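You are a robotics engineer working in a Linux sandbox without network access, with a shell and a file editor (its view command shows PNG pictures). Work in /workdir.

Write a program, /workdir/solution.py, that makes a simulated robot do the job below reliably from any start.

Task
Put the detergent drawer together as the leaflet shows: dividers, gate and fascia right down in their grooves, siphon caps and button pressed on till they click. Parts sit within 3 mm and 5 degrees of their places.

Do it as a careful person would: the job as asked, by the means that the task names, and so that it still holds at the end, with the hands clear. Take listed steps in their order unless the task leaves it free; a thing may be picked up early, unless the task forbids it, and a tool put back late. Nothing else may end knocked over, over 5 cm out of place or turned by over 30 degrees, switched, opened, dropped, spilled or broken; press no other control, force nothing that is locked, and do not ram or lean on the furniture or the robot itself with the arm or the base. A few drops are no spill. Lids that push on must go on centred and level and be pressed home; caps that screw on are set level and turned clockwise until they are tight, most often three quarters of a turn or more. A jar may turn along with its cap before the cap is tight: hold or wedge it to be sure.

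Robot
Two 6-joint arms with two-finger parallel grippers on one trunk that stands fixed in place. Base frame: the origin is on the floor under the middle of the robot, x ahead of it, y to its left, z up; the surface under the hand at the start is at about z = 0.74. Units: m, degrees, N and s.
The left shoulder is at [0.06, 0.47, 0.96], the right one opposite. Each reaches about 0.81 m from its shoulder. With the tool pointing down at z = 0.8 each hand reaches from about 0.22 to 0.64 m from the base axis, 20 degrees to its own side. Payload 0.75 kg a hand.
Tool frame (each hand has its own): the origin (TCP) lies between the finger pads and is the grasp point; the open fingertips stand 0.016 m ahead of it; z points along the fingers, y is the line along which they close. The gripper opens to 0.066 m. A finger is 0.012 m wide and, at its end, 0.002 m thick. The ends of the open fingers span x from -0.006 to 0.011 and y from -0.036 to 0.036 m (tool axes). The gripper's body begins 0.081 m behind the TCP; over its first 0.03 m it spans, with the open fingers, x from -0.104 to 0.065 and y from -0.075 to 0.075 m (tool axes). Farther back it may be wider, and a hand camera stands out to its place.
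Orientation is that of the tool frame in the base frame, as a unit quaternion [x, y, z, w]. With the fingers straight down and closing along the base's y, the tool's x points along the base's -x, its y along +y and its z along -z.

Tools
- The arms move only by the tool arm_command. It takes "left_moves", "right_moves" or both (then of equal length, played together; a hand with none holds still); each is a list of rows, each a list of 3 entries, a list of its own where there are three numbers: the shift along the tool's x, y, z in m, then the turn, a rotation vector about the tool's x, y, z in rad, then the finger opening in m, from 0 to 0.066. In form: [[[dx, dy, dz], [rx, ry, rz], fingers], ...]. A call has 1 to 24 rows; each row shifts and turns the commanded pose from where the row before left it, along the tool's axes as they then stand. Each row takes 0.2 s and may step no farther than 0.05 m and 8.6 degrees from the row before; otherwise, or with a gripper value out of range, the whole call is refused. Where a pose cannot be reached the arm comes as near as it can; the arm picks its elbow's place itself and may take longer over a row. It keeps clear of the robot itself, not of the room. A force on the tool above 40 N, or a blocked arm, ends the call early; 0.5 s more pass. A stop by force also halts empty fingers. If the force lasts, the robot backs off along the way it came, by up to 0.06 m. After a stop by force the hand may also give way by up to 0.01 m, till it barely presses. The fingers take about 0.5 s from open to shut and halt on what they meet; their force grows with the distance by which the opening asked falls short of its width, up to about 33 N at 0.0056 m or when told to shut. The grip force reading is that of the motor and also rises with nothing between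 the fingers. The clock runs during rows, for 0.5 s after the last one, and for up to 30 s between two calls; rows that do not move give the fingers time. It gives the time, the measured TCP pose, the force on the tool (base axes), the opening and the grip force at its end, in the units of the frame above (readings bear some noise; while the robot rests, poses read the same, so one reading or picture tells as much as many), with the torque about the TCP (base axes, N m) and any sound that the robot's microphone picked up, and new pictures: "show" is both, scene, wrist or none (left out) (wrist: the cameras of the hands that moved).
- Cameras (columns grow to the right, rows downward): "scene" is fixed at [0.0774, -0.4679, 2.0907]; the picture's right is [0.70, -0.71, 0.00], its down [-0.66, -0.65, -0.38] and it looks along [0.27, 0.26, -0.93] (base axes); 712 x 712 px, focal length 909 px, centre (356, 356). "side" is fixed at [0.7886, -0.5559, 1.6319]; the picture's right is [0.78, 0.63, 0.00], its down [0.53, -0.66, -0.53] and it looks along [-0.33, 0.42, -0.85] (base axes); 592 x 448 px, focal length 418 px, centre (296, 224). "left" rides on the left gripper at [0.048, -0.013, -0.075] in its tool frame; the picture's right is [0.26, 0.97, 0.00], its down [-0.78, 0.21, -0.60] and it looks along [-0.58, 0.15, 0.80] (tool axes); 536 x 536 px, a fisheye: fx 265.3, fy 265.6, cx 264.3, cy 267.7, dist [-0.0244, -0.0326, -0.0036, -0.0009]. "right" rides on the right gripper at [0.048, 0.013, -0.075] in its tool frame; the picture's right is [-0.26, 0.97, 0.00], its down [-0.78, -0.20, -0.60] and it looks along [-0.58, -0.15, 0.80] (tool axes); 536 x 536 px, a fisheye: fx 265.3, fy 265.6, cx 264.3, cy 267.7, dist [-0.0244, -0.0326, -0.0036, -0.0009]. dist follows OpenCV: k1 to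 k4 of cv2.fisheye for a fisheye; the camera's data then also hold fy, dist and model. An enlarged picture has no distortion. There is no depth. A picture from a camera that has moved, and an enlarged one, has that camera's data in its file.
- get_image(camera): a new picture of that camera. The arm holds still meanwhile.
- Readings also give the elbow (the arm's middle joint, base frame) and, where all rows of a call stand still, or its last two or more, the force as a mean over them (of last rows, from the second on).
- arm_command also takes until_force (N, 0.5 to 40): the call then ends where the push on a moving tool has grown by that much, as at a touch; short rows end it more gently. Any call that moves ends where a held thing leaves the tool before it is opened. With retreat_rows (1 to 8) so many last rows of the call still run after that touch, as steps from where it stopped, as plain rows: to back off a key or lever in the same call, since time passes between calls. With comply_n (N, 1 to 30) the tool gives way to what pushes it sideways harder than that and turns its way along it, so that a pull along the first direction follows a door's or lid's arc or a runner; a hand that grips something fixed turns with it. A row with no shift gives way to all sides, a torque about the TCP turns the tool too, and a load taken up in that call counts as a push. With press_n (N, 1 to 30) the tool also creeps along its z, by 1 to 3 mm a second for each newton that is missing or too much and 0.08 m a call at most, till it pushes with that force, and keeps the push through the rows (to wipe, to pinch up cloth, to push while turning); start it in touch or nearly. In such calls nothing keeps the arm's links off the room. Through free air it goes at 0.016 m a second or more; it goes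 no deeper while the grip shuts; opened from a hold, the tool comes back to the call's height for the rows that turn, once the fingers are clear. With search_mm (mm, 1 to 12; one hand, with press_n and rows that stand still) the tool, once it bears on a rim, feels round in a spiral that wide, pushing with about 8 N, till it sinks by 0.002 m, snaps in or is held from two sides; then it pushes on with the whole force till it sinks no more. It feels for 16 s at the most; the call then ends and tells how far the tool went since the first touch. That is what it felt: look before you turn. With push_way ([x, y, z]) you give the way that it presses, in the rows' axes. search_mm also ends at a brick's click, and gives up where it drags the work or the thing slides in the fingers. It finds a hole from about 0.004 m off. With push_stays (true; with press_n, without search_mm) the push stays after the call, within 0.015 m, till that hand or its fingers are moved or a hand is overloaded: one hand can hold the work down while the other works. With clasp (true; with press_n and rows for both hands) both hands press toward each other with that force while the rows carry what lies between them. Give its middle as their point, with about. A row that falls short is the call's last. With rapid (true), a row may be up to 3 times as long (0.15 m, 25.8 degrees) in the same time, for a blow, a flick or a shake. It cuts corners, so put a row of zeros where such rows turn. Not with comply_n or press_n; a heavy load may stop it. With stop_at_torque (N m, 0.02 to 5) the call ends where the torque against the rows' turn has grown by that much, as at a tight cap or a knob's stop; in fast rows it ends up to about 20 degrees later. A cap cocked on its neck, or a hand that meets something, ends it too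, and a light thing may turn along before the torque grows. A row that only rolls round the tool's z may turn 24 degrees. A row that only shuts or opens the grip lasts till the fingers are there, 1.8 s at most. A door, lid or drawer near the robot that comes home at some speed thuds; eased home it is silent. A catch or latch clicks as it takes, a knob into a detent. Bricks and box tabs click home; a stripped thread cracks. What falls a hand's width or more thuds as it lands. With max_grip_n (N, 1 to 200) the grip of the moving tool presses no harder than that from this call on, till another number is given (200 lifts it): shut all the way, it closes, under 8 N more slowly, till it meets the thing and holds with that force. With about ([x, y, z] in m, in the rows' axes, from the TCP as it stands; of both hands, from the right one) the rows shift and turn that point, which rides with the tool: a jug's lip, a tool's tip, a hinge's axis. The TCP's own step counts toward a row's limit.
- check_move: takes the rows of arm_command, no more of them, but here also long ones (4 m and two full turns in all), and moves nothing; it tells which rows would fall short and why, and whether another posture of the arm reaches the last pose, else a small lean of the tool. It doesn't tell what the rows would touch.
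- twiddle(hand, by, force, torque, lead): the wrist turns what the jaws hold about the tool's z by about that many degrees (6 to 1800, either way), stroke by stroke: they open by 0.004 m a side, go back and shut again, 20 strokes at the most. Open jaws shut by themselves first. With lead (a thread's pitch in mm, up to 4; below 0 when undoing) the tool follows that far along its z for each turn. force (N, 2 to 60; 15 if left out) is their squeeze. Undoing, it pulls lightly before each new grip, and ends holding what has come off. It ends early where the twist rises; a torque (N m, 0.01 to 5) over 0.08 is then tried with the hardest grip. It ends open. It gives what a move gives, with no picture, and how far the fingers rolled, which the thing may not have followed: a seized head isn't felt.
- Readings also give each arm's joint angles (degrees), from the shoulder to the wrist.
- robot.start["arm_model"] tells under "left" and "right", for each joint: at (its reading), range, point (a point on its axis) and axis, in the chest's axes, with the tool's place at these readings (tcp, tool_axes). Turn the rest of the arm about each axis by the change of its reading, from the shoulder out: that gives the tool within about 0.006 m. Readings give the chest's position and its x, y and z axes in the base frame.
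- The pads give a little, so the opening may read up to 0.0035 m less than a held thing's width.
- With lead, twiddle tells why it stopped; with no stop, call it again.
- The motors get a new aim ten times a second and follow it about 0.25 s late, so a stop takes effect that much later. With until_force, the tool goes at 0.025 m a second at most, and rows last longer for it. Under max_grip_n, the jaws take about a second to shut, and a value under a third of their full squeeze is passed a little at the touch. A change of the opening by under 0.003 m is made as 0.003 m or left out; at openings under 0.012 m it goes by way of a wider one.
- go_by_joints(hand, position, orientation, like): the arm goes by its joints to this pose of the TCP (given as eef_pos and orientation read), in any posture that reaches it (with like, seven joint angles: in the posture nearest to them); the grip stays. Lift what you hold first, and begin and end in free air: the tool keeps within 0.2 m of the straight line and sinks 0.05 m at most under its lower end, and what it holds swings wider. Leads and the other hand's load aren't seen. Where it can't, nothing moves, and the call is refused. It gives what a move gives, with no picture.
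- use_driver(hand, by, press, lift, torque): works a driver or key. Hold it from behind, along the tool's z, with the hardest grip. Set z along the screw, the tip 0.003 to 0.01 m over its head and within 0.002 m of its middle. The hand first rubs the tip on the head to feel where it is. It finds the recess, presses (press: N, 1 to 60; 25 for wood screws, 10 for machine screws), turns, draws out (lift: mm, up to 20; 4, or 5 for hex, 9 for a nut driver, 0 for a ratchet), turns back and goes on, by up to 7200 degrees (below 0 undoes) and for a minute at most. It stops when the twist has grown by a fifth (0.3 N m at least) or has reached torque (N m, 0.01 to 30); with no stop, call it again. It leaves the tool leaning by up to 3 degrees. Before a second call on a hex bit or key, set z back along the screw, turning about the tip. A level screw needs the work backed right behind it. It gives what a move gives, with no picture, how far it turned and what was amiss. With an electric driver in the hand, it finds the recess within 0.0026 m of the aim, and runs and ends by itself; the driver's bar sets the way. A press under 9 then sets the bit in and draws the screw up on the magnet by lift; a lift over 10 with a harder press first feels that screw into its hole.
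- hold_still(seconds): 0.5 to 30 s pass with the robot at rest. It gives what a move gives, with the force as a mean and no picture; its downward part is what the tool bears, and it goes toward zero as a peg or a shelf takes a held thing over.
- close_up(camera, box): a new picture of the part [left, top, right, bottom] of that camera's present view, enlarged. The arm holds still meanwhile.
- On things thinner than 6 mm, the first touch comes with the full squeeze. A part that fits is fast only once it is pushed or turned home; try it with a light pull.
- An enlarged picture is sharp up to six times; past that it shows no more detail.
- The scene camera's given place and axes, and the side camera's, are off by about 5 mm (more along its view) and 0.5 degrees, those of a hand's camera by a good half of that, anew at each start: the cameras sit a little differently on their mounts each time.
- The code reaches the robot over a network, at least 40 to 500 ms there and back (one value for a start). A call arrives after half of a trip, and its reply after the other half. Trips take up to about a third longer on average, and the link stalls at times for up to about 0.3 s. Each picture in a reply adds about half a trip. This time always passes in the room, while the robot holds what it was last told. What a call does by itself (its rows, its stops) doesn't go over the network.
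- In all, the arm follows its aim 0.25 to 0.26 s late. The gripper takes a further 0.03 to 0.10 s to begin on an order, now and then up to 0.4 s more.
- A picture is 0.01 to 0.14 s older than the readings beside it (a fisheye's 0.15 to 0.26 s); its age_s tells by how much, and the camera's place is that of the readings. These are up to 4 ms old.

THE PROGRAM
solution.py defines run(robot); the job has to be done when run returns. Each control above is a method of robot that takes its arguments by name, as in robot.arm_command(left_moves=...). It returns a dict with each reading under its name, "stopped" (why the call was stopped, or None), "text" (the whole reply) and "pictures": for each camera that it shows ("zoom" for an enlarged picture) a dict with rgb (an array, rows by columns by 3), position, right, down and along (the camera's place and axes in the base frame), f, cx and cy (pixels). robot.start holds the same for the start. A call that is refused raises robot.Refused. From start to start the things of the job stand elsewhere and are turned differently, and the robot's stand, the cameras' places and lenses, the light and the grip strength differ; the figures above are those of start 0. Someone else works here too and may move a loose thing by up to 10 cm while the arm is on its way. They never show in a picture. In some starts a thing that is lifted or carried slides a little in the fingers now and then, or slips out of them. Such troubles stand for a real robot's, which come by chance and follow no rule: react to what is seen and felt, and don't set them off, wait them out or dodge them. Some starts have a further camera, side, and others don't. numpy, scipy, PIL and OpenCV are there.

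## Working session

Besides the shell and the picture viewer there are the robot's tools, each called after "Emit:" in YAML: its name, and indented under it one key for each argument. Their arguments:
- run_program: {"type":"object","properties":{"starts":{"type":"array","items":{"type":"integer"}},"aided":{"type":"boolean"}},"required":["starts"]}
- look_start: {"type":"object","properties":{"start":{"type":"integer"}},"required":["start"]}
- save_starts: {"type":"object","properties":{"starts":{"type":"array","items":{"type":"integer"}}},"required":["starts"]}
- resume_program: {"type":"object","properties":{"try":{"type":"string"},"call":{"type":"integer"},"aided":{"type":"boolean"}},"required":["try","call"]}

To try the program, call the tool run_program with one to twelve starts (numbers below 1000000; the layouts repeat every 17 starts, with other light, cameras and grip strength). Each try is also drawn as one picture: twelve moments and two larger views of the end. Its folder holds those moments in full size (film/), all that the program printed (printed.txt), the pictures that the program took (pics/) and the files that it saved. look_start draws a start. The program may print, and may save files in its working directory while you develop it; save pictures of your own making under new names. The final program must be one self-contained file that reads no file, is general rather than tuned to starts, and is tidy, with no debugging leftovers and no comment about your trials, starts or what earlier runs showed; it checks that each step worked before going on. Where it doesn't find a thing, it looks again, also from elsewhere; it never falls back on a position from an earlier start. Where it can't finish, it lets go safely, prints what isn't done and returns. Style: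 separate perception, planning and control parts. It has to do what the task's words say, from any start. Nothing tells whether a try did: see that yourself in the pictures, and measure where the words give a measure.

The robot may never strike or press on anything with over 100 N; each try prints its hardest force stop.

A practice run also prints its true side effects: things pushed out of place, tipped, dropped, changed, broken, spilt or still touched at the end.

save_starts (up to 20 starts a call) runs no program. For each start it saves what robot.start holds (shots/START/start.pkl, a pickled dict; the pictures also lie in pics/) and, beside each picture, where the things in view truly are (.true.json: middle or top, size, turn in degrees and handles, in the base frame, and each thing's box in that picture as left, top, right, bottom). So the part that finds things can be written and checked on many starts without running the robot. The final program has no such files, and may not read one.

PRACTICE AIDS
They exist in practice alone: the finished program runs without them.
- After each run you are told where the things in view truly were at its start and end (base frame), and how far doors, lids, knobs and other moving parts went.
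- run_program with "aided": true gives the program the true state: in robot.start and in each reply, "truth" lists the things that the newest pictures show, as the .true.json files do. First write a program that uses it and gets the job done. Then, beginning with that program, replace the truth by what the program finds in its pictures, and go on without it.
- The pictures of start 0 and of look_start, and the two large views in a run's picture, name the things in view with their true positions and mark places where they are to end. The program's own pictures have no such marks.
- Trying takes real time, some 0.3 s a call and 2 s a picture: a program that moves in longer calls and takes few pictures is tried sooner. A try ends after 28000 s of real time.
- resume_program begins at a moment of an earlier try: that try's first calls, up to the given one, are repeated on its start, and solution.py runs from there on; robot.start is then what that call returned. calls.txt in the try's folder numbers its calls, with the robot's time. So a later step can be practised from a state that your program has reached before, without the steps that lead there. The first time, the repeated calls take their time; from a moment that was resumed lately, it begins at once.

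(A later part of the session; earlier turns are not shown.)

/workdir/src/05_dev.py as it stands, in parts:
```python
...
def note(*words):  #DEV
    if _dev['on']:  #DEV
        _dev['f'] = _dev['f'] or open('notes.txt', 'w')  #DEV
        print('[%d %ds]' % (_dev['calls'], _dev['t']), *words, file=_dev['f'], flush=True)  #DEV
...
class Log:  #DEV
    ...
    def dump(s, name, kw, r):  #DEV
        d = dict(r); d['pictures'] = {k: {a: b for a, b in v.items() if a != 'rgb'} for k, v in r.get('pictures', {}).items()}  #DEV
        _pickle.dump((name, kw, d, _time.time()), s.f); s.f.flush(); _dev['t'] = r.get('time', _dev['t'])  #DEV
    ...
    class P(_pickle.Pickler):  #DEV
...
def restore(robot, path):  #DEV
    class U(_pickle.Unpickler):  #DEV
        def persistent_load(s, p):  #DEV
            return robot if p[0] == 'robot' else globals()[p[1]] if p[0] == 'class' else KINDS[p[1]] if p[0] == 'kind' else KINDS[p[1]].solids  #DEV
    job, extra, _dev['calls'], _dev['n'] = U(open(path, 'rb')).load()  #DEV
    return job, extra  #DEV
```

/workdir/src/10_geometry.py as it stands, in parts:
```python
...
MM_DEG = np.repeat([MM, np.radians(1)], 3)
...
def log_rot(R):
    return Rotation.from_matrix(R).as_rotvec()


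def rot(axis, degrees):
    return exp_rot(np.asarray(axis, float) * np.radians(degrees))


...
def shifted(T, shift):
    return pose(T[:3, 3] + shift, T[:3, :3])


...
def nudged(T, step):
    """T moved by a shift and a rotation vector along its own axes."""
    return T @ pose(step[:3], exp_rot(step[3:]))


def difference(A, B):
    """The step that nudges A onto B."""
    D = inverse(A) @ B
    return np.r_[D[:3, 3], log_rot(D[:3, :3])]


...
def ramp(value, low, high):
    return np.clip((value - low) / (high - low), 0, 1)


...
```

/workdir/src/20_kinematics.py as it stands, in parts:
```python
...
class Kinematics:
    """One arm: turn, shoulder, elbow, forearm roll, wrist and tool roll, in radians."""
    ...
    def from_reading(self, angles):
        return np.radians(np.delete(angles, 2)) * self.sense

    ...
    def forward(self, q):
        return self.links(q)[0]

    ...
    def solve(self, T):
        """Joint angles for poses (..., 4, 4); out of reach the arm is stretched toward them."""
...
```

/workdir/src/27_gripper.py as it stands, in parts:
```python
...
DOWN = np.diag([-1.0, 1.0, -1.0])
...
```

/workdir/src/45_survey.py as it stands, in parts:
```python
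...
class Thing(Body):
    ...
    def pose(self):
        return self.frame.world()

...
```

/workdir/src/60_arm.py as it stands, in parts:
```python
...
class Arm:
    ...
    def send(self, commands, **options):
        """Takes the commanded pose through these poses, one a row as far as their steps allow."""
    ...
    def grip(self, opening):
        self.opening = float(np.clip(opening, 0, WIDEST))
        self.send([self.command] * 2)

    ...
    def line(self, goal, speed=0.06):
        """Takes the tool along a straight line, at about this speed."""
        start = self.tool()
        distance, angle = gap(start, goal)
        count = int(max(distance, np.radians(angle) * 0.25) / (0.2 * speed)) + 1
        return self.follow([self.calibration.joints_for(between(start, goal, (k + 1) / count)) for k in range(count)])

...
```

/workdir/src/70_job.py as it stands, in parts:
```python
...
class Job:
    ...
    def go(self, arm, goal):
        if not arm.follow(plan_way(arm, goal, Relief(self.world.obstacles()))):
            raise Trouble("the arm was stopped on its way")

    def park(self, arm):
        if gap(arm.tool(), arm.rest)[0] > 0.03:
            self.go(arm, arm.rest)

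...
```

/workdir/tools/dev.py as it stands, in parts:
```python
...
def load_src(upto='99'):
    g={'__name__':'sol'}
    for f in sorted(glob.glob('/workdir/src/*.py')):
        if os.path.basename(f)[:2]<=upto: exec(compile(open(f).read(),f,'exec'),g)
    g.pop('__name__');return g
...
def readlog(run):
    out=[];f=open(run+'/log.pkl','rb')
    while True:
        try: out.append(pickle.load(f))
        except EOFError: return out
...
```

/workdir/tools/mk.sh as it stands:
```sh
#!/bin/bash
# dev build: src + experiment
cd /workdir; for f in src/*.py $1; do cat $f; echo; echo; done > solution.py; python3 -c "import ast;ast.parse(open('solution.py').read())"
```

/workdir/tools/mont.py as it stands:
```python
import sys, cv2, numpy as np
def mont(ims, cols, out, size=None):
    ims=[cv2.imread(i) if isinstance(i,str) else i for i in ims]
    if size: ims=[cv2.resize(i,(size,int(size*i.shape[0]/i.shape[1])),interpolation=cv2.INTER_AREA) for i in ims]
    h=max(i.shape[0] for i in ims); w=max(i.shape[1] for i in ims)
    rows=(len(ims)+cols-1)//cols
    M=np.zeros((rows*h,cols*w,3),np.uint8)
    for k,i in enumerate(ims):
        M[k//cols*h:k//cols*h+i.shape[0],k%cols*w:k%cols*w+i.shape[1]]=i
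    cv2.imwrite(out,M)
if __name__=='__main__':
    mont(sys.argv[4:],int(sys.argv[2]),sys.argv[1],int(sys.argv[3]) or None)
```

Emit:
resume_program:
  try: "runs/016_start8"
  call: 34

```text
start 8: the program ran to its end; ended at 114 s after 29 calls; force stops 0; side effects: dd wall is still touched; picture: runs/017_start8/film.png
truly, at the start (base frame, m): detergent drawer middle [0.449, -0.004, 0.764], turned -99.0 degrees; long divider middle [0.477, -0.29, 0.771], turned -88.0 degrees; short divider middle [0.42, 0.249, 0.771], turned -89.0 degrees; short divider middle [0.421, 0.184, 0.771], turned -89.0 degrees; liquid gate middle [0.31, 0.215, 0.776], turned -89.0 degrees; softener cover middle [0.393, -0.221, 0.759], turned 90.0 degrees; drawer fascia middle [0.369, 0.316, 0.784], turned -89.0 degrees; siphon cap middle [0.295, -0.18, 0.757], turned -47.0 degrees; siphon cap middle [0.296, -0.282, 0.757], turned 143.0 degrees; release button middle [0.404, -0.403, 0.757], turned -68.0 degrees; divider board middle [0.37, 0.254, 0.75], turned -89.0 degrees; drawer leaflet middle [0.679, 0.007, 0.873], turned -92.0 degrees; yellow t-shirt middle [0.625, 0.514, 0.775], its own corners (two of the hem, then the upper outer ends) [[0.63, 0.594, 0.742], [0.648, 0.518, 0.741], [0.527, 0.497, 0.741], [0.698, 0.574, 0.743]], the middle of its top edge [0.572, 0.422, 0.742], 17% lying open; siphon board middle [0.392, -0.293, 0.751], turned -88.0 degrees
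truly, at the end (base frame, m): detergent drawer middle [0.448, -0.006, 0.764], turned -100.0 degrees; long divider middle [0.448, -0.005, 0.794], turned -100.0 degrees; short divider middle [0.42, 0.249, 0.771], turned -89.0 degrees; short divider middle [0.421, 0.184, 0.771], turned -89.0 degrees; liquid gate middle [0.31, 0.215, 0.776], turned -89.0 degrees; softener cover middle [0.393, -0.221, 0.759], turned 90.0 degrees; drawer fascia middle [0.369, 0.316, 0.784], turned -89.0 degrees; siphon cap middle [0.297, -0.179, 0.757], turned 28.0 degrees; siphon cap middle [0.297, -0.281, 0.757], turned 58.0 degrees; release button middle [0.404, -0.403, 0.757], turned -69.0 degrees; drawer leaflet middle [0.679, 0.007, 0.873], turned -92.0 degrees; siphon board middle [0.392, -0.293, 0.751], turned -88.0 degrees; divider board middle [0.37, 0.254, 0.75], turned -89.0 degrees
```

```bash
cd /workdir && cat runs/017_start8/notes.txt | cut -c1-200; head -3 runs/017_start8/calls.txt; tail -2 runs/017_start8/calls.txt; rm -f view/a.png; python3 -c "
import cv2,glob,numpy as np
f=sorted(glob.glob('runs/017_start8/z_*.png'))
cv2.imwrite('view/a.png',np.hstack([cv2.resize(cv2.imread(p),(450,450)) for p in f]))"
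```

```text
[35 68s] look 7 [ 0.12 -0.02  0.03  0.04 -0.01  0.02] drawe:0.74 divid:0.84 gate:0.62 long :0.68 fasci:0.56 short:0.67 short:0.78
[35 68s] rel [-0.88 -0.85 71.58 -0.15 -0.48 -0.23] [ 0.   1.2 -1.5]
[44 76s]   aim [-0.68  2.13  0.18] [-0.03 -0.12  0.37]
[45 79s]   aim [-0.48 -0.47 -0.62] [-0.03 -0.12  0.37]
[46 82s]   aim [1.12 1.13 1.78] [-0.03 -0.12  0.37]
[47 85s]   aim [0.12 0.23 0.88] [-0.03 -0.12  0.37]
[48 85s] look 8 [ 0.62  0.13  0.25  0.15  0.02 -0.07] drawe:0.78 divid:0.81 gate:0.49 long :0.67 short:0.82
[48 85s] rel [-2.65  1.79 45.68 -0.21  0.16  0.31] [ 0.9 -0.5  2.2]
[49 89s]   aim [ 3.15 -0.06  0.9 ] [-0.2   0.15  0.04]
[50 92s]   aim [0.05 0.65 1.68] [-0.05 -0.15 -0.12]
[51 94s]   aim [0.93 0.21 0.41] [ 0.03 -0.23 -0.14]
[52 97s]   aim [-1.55  0.75 -0.32] [-0.05 -0.15 -0.12]
[53 100s]   aim [ 0.85 -0.25 -2.42] [-0.05 -0.15 -0.12]
[54 103s]   aim [-0.07 -0.34  1.68] [-0.05 -0.19  0.03]
[55 103s] look 9 [-0.01  0.1  -0.02  0.05  0.03 -0.02] drawe:0.78 divid:0.78 gate:0.48 long :0.65 short:0.81
[55 103s] rel [-1.84  0.82 44.95 -0.15  0.13  0.02] [-0.3  0.3  1.9]
[55 103s] checkpoint aimed
[57 105s] look 10 [-0.08 -0.15  0.08  0.04 -0.02  0.04] drawe:0.77 divid:0.83 sipho:0.00 cover:0.21 gate:0.69 long :0.64 fasci:0.56 short:0.78 short:0.78
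[57 105s] rel [-1.38  0.49 40.52 -0.26  0.03  0.17] [-1.6 -1.1  1.4]
[59 108s] look 11 [ 0.04 -0.19 -0.16 -0.02 -0.01 -0.02] drawe:0.78 divid:0.79 gate:0.37 long :0.66 short:0.78
[59 108s] rel [-1.88  0.21 37.65 -0.33  0.11  0.07] [-1.1 -0.4  2.1]
[61 110s] look 12 [ 0.12 -0.02  0.14 -0.07 -0.04  0.01] drawe:0.79 divid:0.72 gate:0.25 long :0.68 short:0.71
[61 110s] rel [-1.43  0.16 31.29 -0.33 -0.17  0.05] [-1.3 -2.   2.1]
[63 113s] look 13 [ 0.01 -0.12 -0.06 -0.04 -0.    0.02] drawe:0.78 divid:0.75 gate:0.24 long :0.65 short:0.71
[63 113s] rel [-1.59  0.21 28.63 -0.14 -0.05  0.07] [ 0.2 -0.7  1.9]
1 1.4 s arm_command
2 1.7 s close_up
3 3.4 s arm_command
62 113.0 s arm_command
63 113.3 s close_up
```

View /workdir/view/a.png

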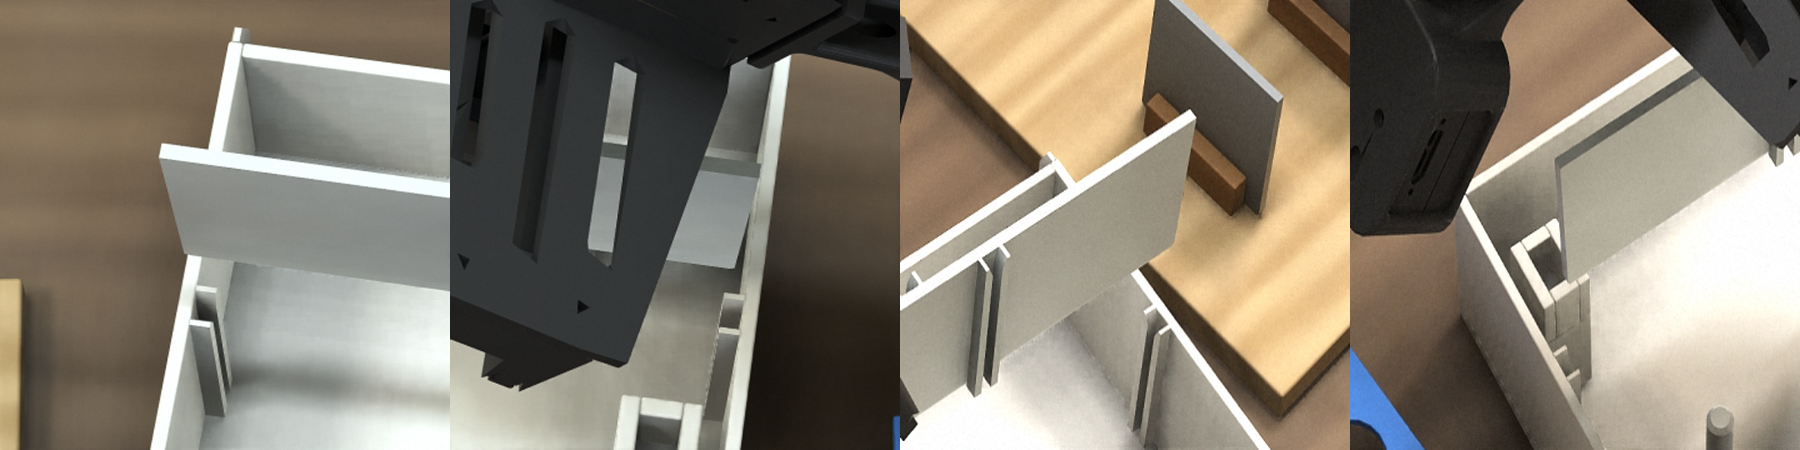

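```bash
cd /workdir && ls exp; python3 - <<'EOF'
import sys;sys.path.insert(0,'/workdir/tools')
from dev import *
L=readlog('/workdir/runs/017_start8')
for n,kw,d,t in L[-22:]:
    if n=='arm_command': print(round(d['time'],1),np.array(d['right_eef_pos'])*1e3,d['right_joint angles'],np.array(d['right_elbow'])*1e3,d['right_wrist_force'])
EOF
tail -30 runs/011_start3/solution.py | cut -c1-220
```

```text
armerr.py
base.py
charts.py
charts2.py
col.py
dbg.py
drawer.pkl
drawer2.pkl
e1.py
e10.py
e11.py
e12.py
e13.py
e2.py
e3.py
e4.py
e5.py
e6.py
e7.py
e8.py
e9.py
fric.py
grip.py
kp.py
leaf.py
m_drawer.py
m_drawer2.py
m_drawer3.py
m_finger.py
m_parts.py
m_parts2.py
plan0.py
rect.py
short.py
stair.py
stair2.py
stair3.py
stair4.py
stair5.py
surv.py
sweep.py
sweep2.py
wall.py
76.7 [445.6 -27.8 834.6] [43.0, 40.1, 0.0, 78.7, 28.7, 39.3, 122.2] [ 235.  -307.1 1151. ] [1.1, 1.1, 3.3]
79.6 [445.4 -25.2 835.4] [43.2, 40.4, 0.0, 78.1, 28.4, 39.6, 122.7] [ 235.  -306.1 1150. ] [2.0, 0.5, 2.0]
82.4 [443.8 -26.8 833. ] [43.2, 40.2, 0.0, 78.9, 28.8, 39.0, 122.2] [ 234.1 -305.9 1151. ] [2.1, 0.9, 2.8]
85.3 [444.8 -25.9 833.9] [43.2, 40.4, 0.0, 78.3, 28.5, 39.4, 122.6] [ 235.1 -306.  1150.1] [0.9, -0.5, 2.2]
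89.1 [439.8 -28.2 834.1] [43.6, 39.2, 0.0, 80.5, 28.5, 37.9, 122.7] [ 231.  -308.1 1155.1] [1.0, 1.4, 2.5]
92.0 [443.2 -28.8 833.4] [43.1, 39.8, 0.0, 79.5, 28.5, 38.9, 122.5] [ 234.1 -306.9 1152.1] [1.4, 1.2, 2.1]
94.8 [442.4 -28.3 834.7] [43.3, 39.7, 0.0, 79.3, 28.2, 39.2, 122.9] [ 233.1 -307.  1153.1] [-0.7, -0.3, 1.3]
97.8 [444.8 -28.9 835.4] [43.0, 39.8, 0.0, 79.0, 28.3, 39.3, 122.7] [ 233.9 -308.1 1152. ] [0.6, 1.1, 1.7]
100.7 [442.4 -27.9 837.5] [43.3, 39.4, 0.0, 79.4, 28.2, 39.1, 123.0] [ 232.  -308.1 1154. ] [-0.1, 0.5, 2.6]
103.5 [443.3 -27.8 833.4] [43.3, 39.9, 0.0, 79.2, 28.3, 38.9, 122.9] [ 233.  -307.2 1152. ] [-0.3, 0.3, 1.9]
105.9 [442.6 -27.9 829.2] [43.3, 40.4, 0.0, 79.3, 28.6, 38.6, 122.4] [ 234.9 -305.8 1150. ] [-1.6, -1.1, 1.4]
108.3 [443.1 -27.6 826.3] [43.2, 40.7, 0.0, 79.3, 28.9, 38.3, 122.1] [ 235.1 -304.9 1149.2] [-1.1, -0.4, 2.1]
110.6 [443.1 -28.2 820.4] [43.2, 41.3, 0.0, 79.3, 29.0, 37.9, 121.8] [ 237.1 -304.  1145.7] [-1.3, -2.0, 2.1]
113.0 [443.7 -27.8 817.3] [43.2, 41.7, 0.0, 79.3, 29.4, 37.4, 121.4] [ 237.9 -302.9 1144.1] [0.2, -0.7, 1.9]
        _pickle.dump((name,kw,d,_time.time()),s.f);s.f.flush()
    def __getattr__(s,name):
        def f(**kw):
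            r=getattr(s.r,name)(**kw);s.n+=1;s.dump(name,kw,r)
            return r
        return f
DOWN=np.diag([-1.,1,-1])
def run(robot):
    robot=Log(robot);A=Arm(robot,'right');K=A.kinematics
    def mv(*steps):
        r=robot.arm_command(right_moves=[[list(map(float,s)),[0,0,0],0.066] for s in steps]);return A._read_pose(r)
    rng=np.random.default_rng(0)
    for p,yaw,tilt in (((0.42,-0.12,0.85),10,15),((0.40,-0.40,0.83),-20,0),((0.50,-0.1,0.85),40,35)):
        T0=pose(p,rot(Z,yaw)@rot(Y,-tilt)@DOWN);A.line(T0,0.15);R=A.command[:3,:3];cur=A.command[:3,3].copy()
        J=np.linalg.inv(K.jacobian(K.solve(T0)))[:3,:3]@R.T;dq=J@[0,0,-0.03];print('dq',np.degrees(dq))
        s=np.where(dq>=0,1,-1);ex=np.linalg.solve(J,-s*np.maximum(np.abs(dq),np.radians([0.8,3,2.2])));print('ex',ex*1000)
        def down(c,deeper=0):
            nonlocal cur
            pts=[c+ex,c+ex,c+ex,c+(ex+[0,0,0.015])/2,c+[0,0,0.015],c+[0,0,0.010],c+[0,0,0.005],c]+[c-[0,0,0.004*(k+1)] for k in range(deeper)]
            M=mv(*(np.diff([cur]+pts,axis=0)@R));cur=pts[-1];return M[:3,3]
        c=np.zeros(3)
        for i in range(2):
            g=T0[:3,3]+rng.normal(size=3)*0.005;o=[]
            for k in range(5):
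                o.append(down(g+c)-g);last=c;c=c-o[-1]*(1 if k+i==0 else 0.7)
            print(' '.join(str((x*1000).round(1)) for x in o))
            print('   again',((down(g+last)-g)*1000).round(1),'deeper',[((down(g+last,d)-g)*1000).round(1) for d in (1,2,3)])
            down(g+last);robot.hold_still(seconds=2);a=mv([0,0,0])[:3,3]-g;o=[a]+[mv(R.T@[0,0,-0.004])[:3,3]-g for d in (1,2,3)];cur=cur-[0,0,0.012]
            print('   paused',' '.join(str((x*1000).round(1)) for x in o))
        A.command=pose(cur,R);A.note(A._read_pose(robot.hold_still(seconds=0.5)))
```

```bash
cd /workdir && cat > exp/e14.py <<'EOF'
def run(robot):
    robot=Log(robot);J,ex=restore(robot,'/workdir/runs/016_start8/state034.pkl');W=J.world;plan=ex['plan']
    arm=plan.arm;out=[]
    arm.send([shifted(arm.command,.05*Z)]);arm.send([shifted(arm.command,-.005*Z*k) for k in range(1,4)])
    for d,n in ((-Z*.0003,60),(np.array([.0003,.0003,0]),40),(np.array([-.0003,.0003,0]),40)):
        for k in range(n):
            arm.send([shifted(arm.command,d)])
            out.append((arm.command.copy(),arm.kinematics.forward(arm.q),arm.kinematics.solve(arm.command),arm.q.copy(),arm.reply['right_joint angles'],arm.reply['time']))
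    _pickle.dump(out,open('ramp.pkl','wb'))
EOF
tools/mk.sh exp/e14.py; cat > tools/plot.py <<'EOF'
import cv2,numpy as np
COL=[(200,0,0),(0,140,0),(0,0,220),(0,140,220),(180,0,180),(160,160,0),(0,0,0)]
def plot(series,w=700,h=300,title=''):
    im=np.full((h,w,3),255,np.uint8);S=[np.asarray(s,float) for s in series]
    lo=min(s.min() for s in S);hi=max(s.max() for s in S)+1e-9
    step=10**np.floor(np.log10((hi-lo)/2.5))
    for g in np.arange(np.ceil(lo/step)*step,hi,step):
        y=int(h-10-(g-lo)/(hi-lo)*(h-20));cv2.line(im,(0,y),(w,y),(225,225,225),1);cv2.putText(im,'%.3g'%g,(2,y),0,.35,(90,90,90))
    for s,c in zip(S,COL*3):
        p=np.c_[30+np.arange(len(s))*(w-40)/max(len(s)-1,1),h-10-(s-lo)/(hi-lo)*(h-20)].astype(np.int32)
        cv2.polylines(im,[p],False,c,1,cv2.LINE_AA)
        for q in p: cv2.circle(im,tuple(int(v) for v in q),2,c,-1)
    cv2.putText(im,title,(w//2,15),0,.5,(0,0,0));return im
EOF
```

```text
(no output)
```

Emit:
resume_program:
  try: "runs/016_start8"
  call: 34

```text
start 8: the program ran to its end; ended at 224 s after 142 calls; force stops 0; side effects: dd wall is still touched; picture: runs/018_start8/film.png
truly, at the start (base frame, m): detergent drawer middle [0.449, -0.004, 0.764], turned -99.0 degrees; long divider middle [0.477, -0.29, 0.771], turned -88.0 degrees; short divider middle [0.42, 0.249, 0.771], turned -89.0 degrees; short divider middle [0.421, 0.184, 0.771], turned -89.0 degrees; liquid gate middle [0.31, 0.215, 0.776], turned -89.0 degrees; softener cover middle [0.393, -0.221, 0.759], turned 90.0 degrees; drawer fascia middle [0.369, 0.316, 0.784], turned -89.0 degrees; siphon cap middle [0.295, -0.18, 0.757], turned -47.0 degrees; siphon cap middle [0.296, -0.282, 0.757], turned 143.0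 degrees; release button middle [0.404, -0.403, 0.757], turned -68.0 degrees; divider board middle [0.37, 0.254, 0.75], turned -89.0 degrees; drawer leaflet middle [0.679, 0.007, 0.873], turned -92.0 degrees; yellow t-shirt middle [0.625, 0.514, 0.775], its own corners (two of the hem, then the upper outer ends) [[0.63, 0.594, 0.742], [0.648, 0.518, 0.741], [0.527, 0.497, 0.741], [0.698, 0.574, 0.743]], the middle of its top edge [0.572, 0.422, 0.742], 17% lying open; siphon board middle [0.392, -0.293, 0.751], turned -88.0 degrees
truly, at the end (base frame, m): detergent drawer middle [0.449, -0.004, 0.764], turned -99.0 degrees; long divider middle [0.454, 0.017, 0.852], turned -99.0 degrees; short divider middle [0.42, 0.249, 0.771], turned -89.0 degrees; short divider middle [0.421, 0.184, 0.771], turned -89.0 degrees; liquid gate middle [0.31, 0.215, 0.776], turned -89.0 degrees; softener cover middle [0.393, -0.221, 0.759], turned 90.0 degrees; drawer fascia middle [0.369, 0.316, 0.784], turned -89.0 degrees; siphon cap middle [0.297, -0.179, 0.757], turned 28.0 degrees; siphon cap middle [0.297, -0.281, 0.757], turned 58.0 degrees; release button middle [0.404, -0.403, 0.757], turned -69.0 degrees; drawer leaflet middle [0.679, 0.007, 0.873], turned -92.0 degrees; divider board middle [0.37, 0.254, 0.75], turned -89.0 degrees; siphon board middle [0.392, -0.293, 0.751], turned -88.0 degrees
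```

```bash
cd /workdir && rm -f view/a.png; python3 - <<'EOF'
import sys;sys.path.insert(0,'/workdir/tools')
from dev import *;from plot import plot
o=pickle.load(open('runs/018_start8/ramp.pkl','rb'))
C=np.array([x[0][:3,3] for x in o])*1e3;P=np.array([x[1][:3,3] for x in o])*1e3
qc=np.degrees([x[2] for x in o]);q=np.degrees([x[3] for x in o])
ims=[plot([C[:,k],P[:,k]],560,270,'xyz'[k]) for k in range(3)]+[plot([qc[:,k],q[:,k]],560,270,'q%d'%k) for k in range(6)]
cv2.imwrite('view/a.png',np.vstack([np.hstack(ims[i:i+3]) for i in (0,3,6)]))
EOF
```

```text
(no output)
```

View /workdir/view/a.png

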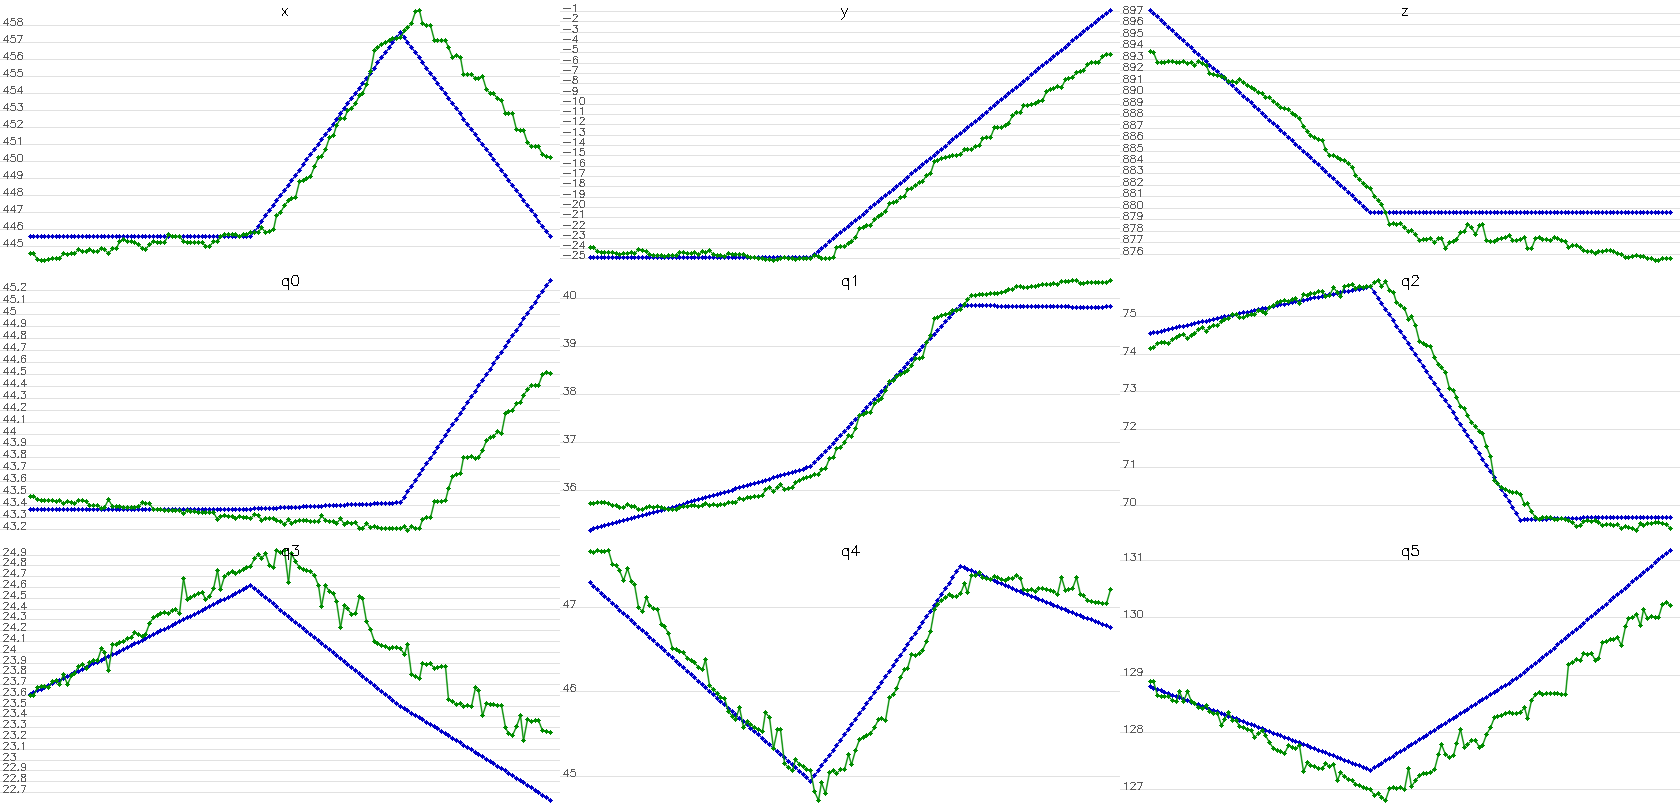

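```bash
cd /workdir && rm -f view/a.png; python3 - <<'EOF'
import sys;sys.path.insert(0,'/workdir/tools')
from dev import *;from plot import plot
g=load_src('25');globals().update(g)
o=pickle.load(open('runs/018_start8/ramp.pkl','rb'))
L=readlog('runs/016_start8');s=L[0][2];K=Kinematics(s['arm_model']['right'],np.array(s['chest position']))
qc=np.degrees([x[2] for x in o]);q=np.degrees([x[3] for x in o]);qr=np.degrees([K.from_reading(x[4]) for x in o])
print((q-qr).mean(0),(q-qr).std(0))
D=np.array([difference(K.forward(np.radians(a)),x[1])/MM_DEG for a,x in zip(qr,o)]);print(D.mean(0),D.std(0))
print(np.diff([x[5] for x in o]).mean())
ims=[plot([0*q[:,k],q[:,k]-qc[:,k],qr[:,k]-qc[:,k]],560,270,'q%d-cmd'%k) for k in range(6)]
cv2.imwrite('view/a.png',np.vstack([np.hstack(ims[i:i+3]) for i in (0,3)]))
EOF
```

```text
[ 0.01  0.02 -0.07 -0.07  0.06  0.11] [0.03 0.04 0.07 0.08 0.08 0.09]
[ 0.04  0.07 -0.05 -0.   -0.05  0.04] [0.32 0.31 0.3  0.06 0.06 0.06]
1.0856115107913669
```

View /workdir/view/a.png

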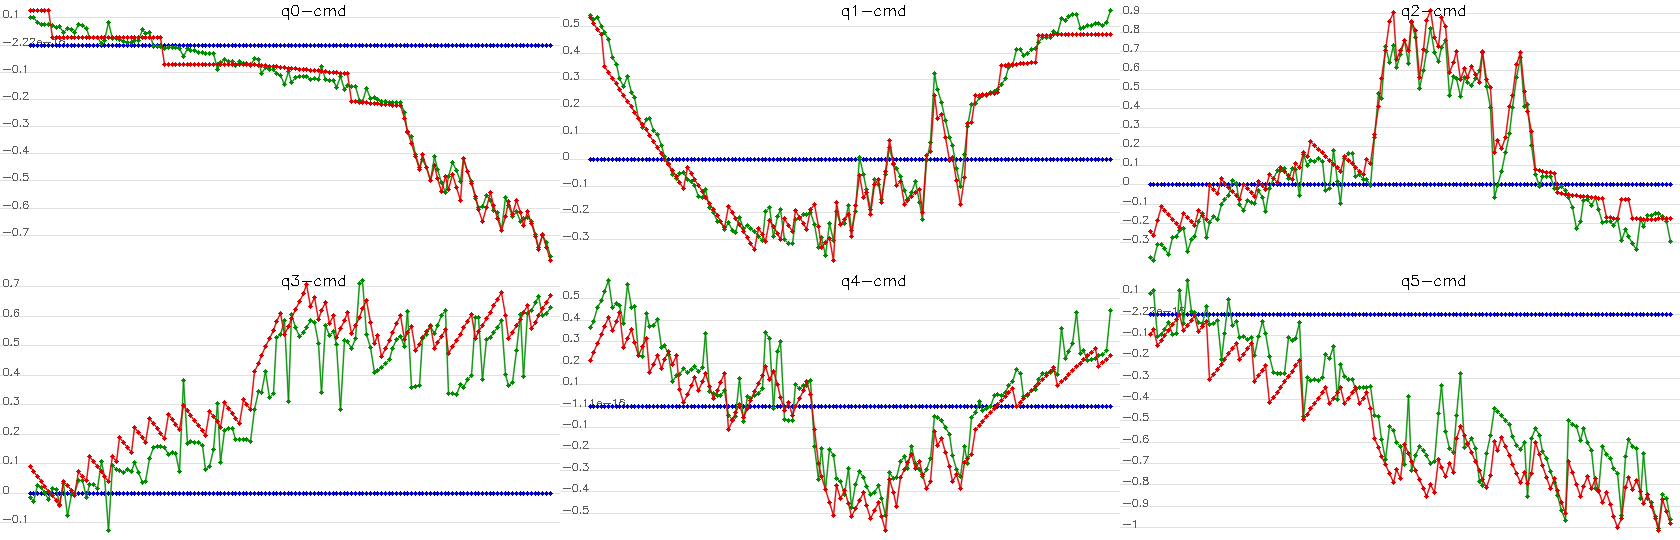

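```bash
cd /workdir && cat > exp/cmd0.py <<'EOF'
import sys;sys.path.insert(0,'/workdir/tools')
from dev import *
g=load_src('27');globals().update(g)
from scipy.optimize import least_squares
for run,side in (('015_start8','right'),('016_start8','right'),('011_start3','right'),('010_start3','right'),('009_start3','right')):
    L=readlog('runs/'+run);s=L[0][2];m=s['arm_model'][side];K=Kinematics(m,np.array(s['chest position']))
    T0=pose(s[side+'_eef_pos'],Rotation.from_matrix(np.transpose(m['tool_axes'])).as_matrix())
    A=np.eye(4);rel=[];rd=[];prev=[]
    for n,kw,d,t in L[1:]:
        if n!='arm_command' or side+'_moves' not in kw: continue
        if d['stopped'] or 'press_n' in kw: break
        for r in kw[side+'_moves']: A=nudged(A,np.r_[r[0],r[1]])
        rel.append(A);rd.append(pose(d[side+'_eef_pos'],Rotation.from_quat(d[side+'_orientation']).as_matrix()))
    rel=np.array(rel);q=K.solve(np.array(rd))
    def res(p): return np.degrees(q-K.solve(nudged(T0,p[:6]*MM_DEG)@rel))
    ideal=difference(T0,pose(T0[:3,3],DOWN))/MM_DEG
    print(run,len(q),'ideal',ideal,'start',s[side+'_eef_pos'])
    for nm,p in (('reading',np.zeros(6)),('ideal',ideal)):
        r=res(p);print('  ',nm,r.mean(0),r.std(0))
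    if run.startswith('015'): print(res(np.zeros(6))[:14])
EOF
python3 exp/cmd0.py
```

```text
015_start8 28 ideal [ 0.    0.    0.   -0.78 -0.46  0.3 ] start [0.2823, -0.0571, 1.0711]
   reading [ 0.05  0.13 -0.47  0.28  0.42 -0.13] [0.2  0.5  0.39 0.5  0.28 0.36]
   ideal [ 0.02  0.18 -0.74 -0.27  1.36  0.1 ] [0.13 0.48 0.38 0.15 0.2  0.25]
[[-0.01  0.13 -0.41 -0.01  0.3  -0.06]
 [-0.    0.16 -0.45 -0.01  0.31 -0.05]
 [ 0.55 -0.39  0.22 -0.74 -0.3   0.58]
 [ 0.59 -0.29  0.22 -0.74 -0.25  0.46]
 [ 0.15 -0.32  0.17  0.32  0.43 -0.35]
 [ 0.05  1.04 -0.63  0.86  0.38 -0.42]
 [ 0.1   0.83 -0.08  0.94  0.25 -0.43]
 [ 0.11  0.82 -0.13  0.93  0.3  -0.39]
 [ 0.21  0.97 -0.25  0.94  0.32 -0.49]
 [ 0.17  1.07 -0.54  0.79  0.44 -0.55]
 [ 0.15  0.83 -0.35  1.23  0.38 -1.  ]
 [ 0.16  0.79 -0.29  1.12  0.4  -0.74]
 [ 0.07  0.64 -0.13  0.92  0.11 -0.68]
 [ 0.09  0.12  0.28  0.18  0.66 -0.01]]
016_start8 15 ideal [ 0.    0.    0.   -0.78 -0.46  0.3 ] start [0.2823, -0.0571, 1.0711]
   reading [ 0.15  0.45 -0.23  0.45  0.34 -0.3 ] [0.17 0.45 0.27 0.62 0.3  0.46]
   ideal [ 0.07  0.53 -0.82 -0.32  1.42  0.12] [0.06 0.36 0.44 0.18 0.25 0.31]
011_start3 44 ideal [ 0.    0.    0.   -0.69 -0.46  0.15] start [0.3838, -0.1622, 0.9597]
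   reading [ 0.19 -0.09 -1.24  0.53  0.79 -0.28] [0.36 0.22 0.35 0.24 0.22 0.29]
   ideal [ 0.23 -0.05 -1.55  0.28  1.78 -0.31] [0.38 0.3  0.33 0.27 0.21 0.69]
010_start3 289 ideal [ 0.    0.    0.   -0.69 -0.46  0.15] start [0.3838, -0.1622, 0.9597]
   reading [-0.03 -0.01 -0.01  0.1   0.07 -0.05] [0.17 0.39 0.37 0.25 0.23 0.3 ]
   ideal [ 0.    0.23 -0.37  0.15  0.98 -0.38] [0.17 0.4  0.37 0.25 0.23 0.3 ]
009_start3 128 ideal [ 0.    0.    0.   -0.69 -0.46  0.15] start [0.3838, -0.1622, 0.9597]
   reading [ 0.08  0.22 -0.16 -0.07  0.23  0.15] [0.18 0.55 0.37 0.23 0.25 0.35]
   ideal [ 0.1   0.45 -0.5  -0.03  1.12 -0.17] [0.18 0.55 0.38 0.23 0.26 0.36]
```

```bash
cd /workdir && cat > exp/e15.py <<'EOF'
def run(robot):
    robot=Log(robot);J=Job(robot)
    for arm in J.arms:
        J.park(arm)
    for arm in J.arms:
        K=arm.kinematics;s=1 if arm.side=='left' else -1
        r=robot.go_by_joints(hand=arm.side,position=arm.rest[:3,3].tolist(),orientation=Rotation.from_matrix(arm.rest[:3,:3]).as_quat().tolist())
        note(arm.side,r['stopped'],np.array(r[arm.side+'_eef_pos'])*1e3-arm.rest[:3,3]*1e3,r['text'].split('chest axes')[1][40:],r['text'][:60])
        arm.command=arm.rest.copy();arm.grip(.03)
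        for p,yaw,tilt in (((.3,.3,.9),-40,0),((.42,.08,.88),50,15),((.42,.08,.88),-130,15),((.45,.35,.88),-100,0),((.33,.4,.88),90,0)):
            T=pose(np.array(p)*(1,s,1),rot(Z,-s*40)@rot(Y,-tilt)@rot(Z,s*(yaw+40))@DOWN)
            J.go(arm,T);q=K.solve(T);o=[]
            for w in (1,-1,1,-1):
                ways=w*np.array([1,1,-1,1,1,1])
                arm.send([K.forward(q-ways*np.radians(2))]*3+[K.forward(q-ways*np.radians(a)) for a in np.linspace(1.6,0,9)])
                o.append(np.degrees(arm.q-q))
            o=np.array(o);note(np.degrees(q).round(),'centre',o.mean(0),'edge',(o[1::2]-o[::2]).mean(0)/2*[1,1,-1,1,1,1],'rep',np.abs(o[:2]-o[2:]).mean(0))
        J.park(arm)
EOF
tools/mk.sh exp/e15.py
```

```text
(no output)
```

Emit:
run_program:
  starts: [8,3]

```text
start 8: the program ran to its end; ended at 222 s after 64 calls; force stops 0; side effects: none; picture: runs/019_start8/film.png
truly, at the start (base frame, m): detergent drawer middle [0.449, -0.004, 0.764], turned -99.0 degrees; long divider middle [0.477, -0.29, 0.771], turned -88.0 degrees; short divider middle [0.42, 0.249, 0.771], turned -89.0 degrees; short divider middle [0.421, 0.184, 0.771], turned -89.0 degrees; liquid gate middle [0.31, 0.215, 0.776], turned -89.0 degrees; softener cover middle [0.393, -0.221, 0.759], turned 90.0 degrees; drawer fascia middle [0.369, 0.316, 0.784], turned -89.0 degrees; siphon cap middle [0.295, -0.18, 0.757], turned -47.0 degrees; siphon cap middle [0.296, -0.282, 0.757], turned 143.0 degrees; release button middle [0.404, -0.403, 0.757], turned -68.0 degrees; divider board middle [0.37, 0.254, 0.75], turned -89.0 degrees; drawer leaflet middle [0.679, 0.007, 0.873], turned -92.0 degrees; yellow t-shirt middle [0.625, 0.514, 0.775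], its own corners (two of the hem, then the upper outer ends) [[0.63, 0.594, 0.742], [0.648, 0.518, 0.741], [0.527, 0.497, 0.741], [0.698, 0.574, 0.743]], the middle of its top edge [0.572, 0.422, 0.742], 17% lying open; siphon board middle [0.392, -0.293, 0.751], turned -88.0 degrees
truly, at the end (base frame, m): detergent drawer middle [0.449, -0.004, 0.764], turned -99.0 degrees; long divider middle [0.477, -0.29, 0.771], turned -88.0 degrees; short divider middle [0.42, 0.249, 0.771], turned -89.0 degrees; short divider middle [0.421, 0.184, 0.771], turned -89.0 degrees; liquid gate middle [0.31, 0.215, 0.776], turned -89.0 degrees; softener cover middle [0.393, -0.221, 0.759], turned 90.0 degrees; drawer fascia middle [0.369, 0.316, 0.784], turned -89.0 degrees; siphon cap middle [0.295, -0.18, 0.757], turned -47.0 degrees; siphon cap middle [0.296, -0.282, 0.757], turned 143.0 degrees; release button middle [0.404, -0.403, 0.757], turned -68.0 degrees

start 3: the program ran to its end; ended at 214 s after 64 calls; force stops 0; side effects: none; picture: runs/019_start3/film.png
truly, at the start (base frame, m): detergent drawer middle [0.459, -0.142, 0.764], turned 178.0 degrees; long divider middle [0.556, -0.439, 0.771], turned -91.0 degrees; short divider middle [0.535, 0.117, 0.771], turned -90.0 degrees; short divider middle [0.535, 0.052, 0.771], turned -90.0 degrees; liquid gate middle [0.425, 0.084, 0.776], turned -90.0 degrees; softener cover middle [0.476, -0.437, 0.759], turned -91.0 degrees; drawer fascia middle [0.556, 0.274, 0.775], turned 97.0 degrees; siphon cap middle [0.356, -0.342, 0.757], turned -94.0 degrees; siphon cap middle [0.366, -0.424, 0.757], turned -126.0 degrees; release button middle [0.445, -0.557, 0.757], turned -63.0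 degrees; divider board middle [0.485, 0.122, 0.75], turned -90.0 degrees; siphon board middle [0.471, -0.437, 0.751], turned -91.0 degrees; drawer leaflet middle [0.734, -0.198, 0.873], turned -90.0 degrees
truly, at the end (base frame, m): detergent drawer middle [0.459, -0.142, 0.764], turned 178.0 degrees; long divider middle [0.556, -0.439, 0.771], turned -91.0 degrees; short divider middle [0.535, 0.117, 0.771], turned -90.0 degrees; short divider middle [0.535, 0.052, 0.771], turned -90.0 degrees; liquid gate middle [0.425, 0.084, 0.776], turned -90.0 degrees; softener cover middle [0.476, -0.437, 0.759], turned -91.0 degrees; drawer fascia middle [0.556, 0.274, 0.775], turned 97.0 degrees; siphon cap middle [0.356, -0.342, 0.757], turned -94.0 degrees; siphon cap middle [0.366, -0.424, 0.757], turned -126.0 degrees; release button middle [0.445, -0.557, 0.757], turned -63.0 degrees
```

```bash
cd /workdir && cat runs/019_start8/notes.txt runs/019_start3/notes.txt
```

```text
[3 12s] left None [ 0.12  2.65 -4.6 ] 0, 0.0, 1.0]] time: 12.6
left_eef_pos: [0.0513, 0.2227, 1.0653]
left_orien
[9 31s] [-35.  -3. 126.   0.  57.   5.] centre [ 0.41  0.16 -0.63  0.    0.68  0.6 ] edge [ 0.08  0.56  0.58  0.18  0.33 -0.07] rep [0.22 0.21 0.11 0.28 0.27 0.37]
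[14 49s] [-48.  30.  82.   3.  52. -99.] centre [-0.19  0.1   0.27  0.36  0.11 -0.36] edge [0.13 0.84 0.36 0.25 0.14 0.04] rep [0.11 0.16 0.07 0.32 0.11 0.25]
[20 70s] [-48.  30.  82.   3.  52.  81.] centre [ 0.01  0.41 -0.41  0.27  0.67  0.22] edge [0.13 0.77 0.31 0.17 0.03 0.11] rep [0.18 0.18 0.39 0.3  0.39 0.11]
[25 86s] [-17.  18. 102.   0.  60.  83.] centre [ 0.45  0.65 -1.25 -0.06  1.35  0.62] edge [0.1  0.79 0.43 0.27 0.21 0.13] rep [0.23 0.04 0.1  0.39 0.06 0.42]
[31 108s] [ -15.   -3.  131.    0.   52. -105.] centre [ 0.04  0.67 -0.05  0.47  0.29 -0.  ] edge [ 0.02  0.54  0.51  0.25  0.25 -0.09] rep [0.26 0.17 0.23 0.32 0.4  0.46]
[34 118s] right None [-0.28 -1.25 -4.1 ] 0, 0.0, 1.0]] time: 118.0
left_eef_pos: [0.0509, 0.2226, 1.0697]
left_orie
[40 136s] [ 35.  -3. 126.   0.  57.  -5.] centre [ 0.05 -0.12 -0.18  0.22  0.43 -0.22] edge [0.16 0.56 0.51 0.22 0.31 0.  ] rep [0.13 0.12 0.29 0.12 0.47 0.33]
[45 154s] [48. 30. 82. -3. 52. 99.] centre [-0.17  0.16  0.31  0.38 -0.02 -0.06] edge [0.23 0.79 0.44 0.1  0.21 0.14] rep [0.07 0.05 0.05 0.01 0.08 0.17]
[51 175s] [ 48.  30.  82.  -3.  52. -81.] centre [-0.01  0.33 -0.39  0.13  0.48 -0.19] edge [ 0.09  0.77  0.43  0.22  0.19 -0.04] rep [0.05 0.12 0.06 0.37 0.12 0.13]
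[56 191s] [ 17.  18. 102.   0.  60. -83.] centre [-0.56  1.11 -0.38  0.29  0.08 -0.3 ] edge [0.17 0.81 0.59 0.18 0.33 0.14] rep [0.12 0.24 0.48 0.09 0.32 0.24]
[62 212s] [ 15.  -3. 131.   0.  52. 105.] centre [ 0.2   0.45 -0.08  0.18  0.24  0.3 ] edge [0.12 0.6  0.52 0.19 0.41 0.05] rep [0.11 0.2  0.18 0.01 0.22 0.36]
[3 12s] left None [-0.18  1.75 -4.  ] 0, 0.0, 1.0]] time: 12.1
left_eef_pos: [0.0512, 0.2219, 1.0658]
left_orien
[9 30s] [-35.  -3. 126.   0.  57.   5.] centre [-0.23  0.04 -0.41  0.49  0.69 -0.45] edge [ 0.02  0.5   0.58  0.29  0.36 -0.05] rep [0.13 0.1  0.15 0.12 0.2  0.11]
[14 47s] [-48.  30.  82.   3.  52. -99.] centre [ 0.05  0.39 -0.19 -0.12  0.4   0.12] edge [0.15 0.87 0.66 0.24 0.43 0.18] rep [0.13 0.06 0.02 0.23 0.25 0.33]
[20 67s] [-48.  30.  82.   3.  52.  81.] centre [-0.    0.32 -0.17  0.07  0.28 -0.36] edge [0.11 0.81 0.36 0.21 0.18 0.14] rep [0.11 0.1  0.2  0.09 0.18 0.13]
[25 83s] [-17.  18. 102.   0.  60.  83.] centre [-0.12  0.65 -0.19  0.3   0.16 -0.33] edge [0.03 0.71 0.4  0.3  0.1  0.04] rep [0.26 0.2  0.26 0.1  0.2  0.31]
[31 104s] [ -15.   -4.  131.    0.   52. -105.] centre [-0.01  0.63 -0.37  0.25  0.59  0.04] edge [0.03 0.51 0.47 0.36 0.16 0.02] rep [0.13 0.3  0.19 0.12 0.23 0.15]
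[34 113s] right None [ 0.12 -2.25 -5.2 ] 0, 0.0, 1.0]] time: 113.4
left_eef_pos: [0.052, 0.2227, 1.0715]
left_orien
[40 131s] [ 35.  -3. 126.   0.  57.  -5.] centre [-0.06  0.22 -0.06  0.28  0.28 -0.12] edge [ 0.06  0.51  0.57  0.29  0.32 -0.18] rep [0.14 0.03 0.13 0.11 0.22 0.14]
[45 149s] [48. 30. 82. -3. 52. 99.] centre [ 0.26  0.3   0.21  0.13 -0.25  0.28] edge [ 0.11  0.83  0.54  0.24  0.23 -0.07] rep [0.1  0.2  0.41 0.17 0.29 0.28]
[51 169s] [ 48.  30.  82.  -3.  52. -81.] centre [-0.07  0.25  0.    0.24  0.08 -0.06] edge [0.16 0.82 0.63 0.15 0.29 0.34] rep [0.05 0.31 0.45 0.07 0.36 0.11]
[56 185s] [ 17.  18. 102.   0.  60. -83.] centre [-0.17 -0.01  0.4   0.12  0.29 -0.15] edge [0.18 0.8  0.59 0.12 0.26 0.14] rep [0.02 0.11 0.22 0.11 0.27 0.01]
[62 205s] [ 15.  -3. 131.   0.  52. 105.] centre [-0.05  0.54 -0.22  0.32  0.5   0.14] edge [0.25 0.64 0.55 0.04 0.19 0.24] rep [0.13 0.11 0.17 0.15 0.26 0.08]
```

```bash
cd /workdir && cat > exp/cmd1.py <<'EOF'
import sys;sys.path.insert(0,'/workdir/tools')
from dev import *
g=load_src('27');globals().update(g)
np.set_printoptions(precision=1,formatter={'float':lambda v:'%5.1f'%v})
for run in ('019_start8',):
  L=readlog('runs/'+run);s=L[0][2]
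  for side in ('left','right'):
    A=None
    for n,kw,d,t in L[1:]:
        if n=='go_by_joints' and kw['hand']==side: A=pose(kw['position'],Rotation.from_quat(kw['orientation']).as_matrix())
        elif n=='arm_command' and side+'_moves' in kw and A is not None:
            for r in kw[side+'_moves']: A=nudged(A,np.r_[r[0],r[1]])
        else: continue
        T=pose(d[side+'_eef_pos'],Rotation.from_quat(d[side+'_orientation']).as_matrix())
        print(side[0],len(kw.get(side+'_moves',[])),(T[:3,3]-A[:3,3])*1e3,np.degrees(log_rot(T[:3,:3]@A[:3,:3].T)),np.array(d[side+'_wrist_force']))
    break
EOF
python3 exp/cmd1.py
```

```text
l 0 [  0.1   2.6  -4.6] [  0.9  -0.3   0.1] [  0.1   3.4  -3.5]
l 2 [ -0.2   2.4  -4.4] [  0.9   0.2   0.1] [  1.1   3.5  -1.9]
l 14 [ -5.8   1.5  -8.0] [  0.9   1.2  -0.1] [  2.0  -0.9  -1.6]
l 12 [ -5.0   1.4  -5.3] [  0.3   0.8  -0.2] [ -3.8   3.4  -1.0]
l 12 [ -0.7   1.1  -5.1] [  1.0   1.1  -0.1] [  4.6  -2.1  -0.8]
l 12 [ -5.2   2.3  -3.4] [  0.2   0.9  -0.2] [ -3.6   2.8  -0.9]
l 12 [ -1.0   1.3  -4.9] [  0.7   1.2  -0.1] [  4.0  -3.0  -0.1]
l 18 [ -1.0   3.4 -12.7] [  1.3   1.3   0.1] [  0.5  -1.3  -1.3]
l 12 [ -4.5   2.2  -7.3] [  0.7   1.0   0.1] [ -3.8   3.9   0.1]
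l 12 [ -1.0   4.6 -17.7] [  1.7   1.5   0.1] [  6.2  -7.8  -1.7]
l 12 [ -4.1   2.4  -5.4] [  0.6   0.8   0.1] [ -2.8   3.0   0.7]
l 12 [ -1.2   4.3 -18.2] [  2.1   1.3   0.2] [  6.6  -6.7  -1.9]
l 24 [ -3.6   3.7 -18.4] [  1.8   1.7   0.3] [  2.0  -2.7  -2.6]
l 5 [ -3.3   3.6 -12.4] [  1.0   1.2   0.3] [  0.9  -0.4  -0.6]
l 12 [ -4.4   2.7  -5.6] [  0.8   0.8   0.0] [ -4.2   6.0  -0.4]
l 12 [ -1.6   3.7 -16.8] [  1.8   1.4  -0.0] [  5.6  -5.1  -1.4]
l 12 [ -4.5   3.1  -6.3] [  0.5   1.1   0.2] [ -5.5   5.5  -1.0]
l 12 [ -1.1   5.2 -16.6] [  1.5   1.3   0.1] [  6.0  -7.2  -1.5]
l 11 [ -8.2   0.1 -10.3] [  0.4   1.1   0.1] [ -2.5   0.4  -1.1]
l 12 [ -6.4   0.1  -3.8] [  0.0   0.9   0.2] [ -5.5   1.8  -1.1]
l 12 [ -3.4   2.8 -10.4] [  0.4   1.8  -0.2] [  7.8  -2.3  -0.6]
l 12 [ -5.7   0.8  -3.0] [ -0.3   0.9   0.2] [ -5.9   1.0  -0.2]
l 12 [ -4.0   3.0 -11.1] [  0.8   1.9  -0.2] [  6.7  -2.4  -1.6]
l 24 [ -3.0   0.0  -4.7] [  0.1   1.3  -0.1] [  5.3  -0.7  -1.1]
l 6 [ -4.5   0.5  -0.9] [ -0.1   0.7   0.4] [ -1.8  -0.6   0.1]
l 12 [ -7.4   1.1  -2.6] [ -0.2   0.7   0.4] [ -4.2   1.3  -0.8]
l 12 [ -2.7   2.4  -3.6] [  0.4   1.3   0.1] [  5.6  -1.1  -0.8]
l 12 [ -6.7   1.4  -1.2] [  0.2   0.9   0.1] [ -3.8   0.8  -0.4]
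l 12 [ -3.7   1.4  -2.4] [  0.6   1.2   0.3] [  5.2  -0.3  -0.9]
l 24 [ -0.2   1.0  -4.9] [  1.9   0.7   0.4] [  0.8   0.0  -3.2]
l 10 [ -1.3   1.0   1.5] [  0.3   0.3   0.0] [  0.1   1.4  -0.5]
```

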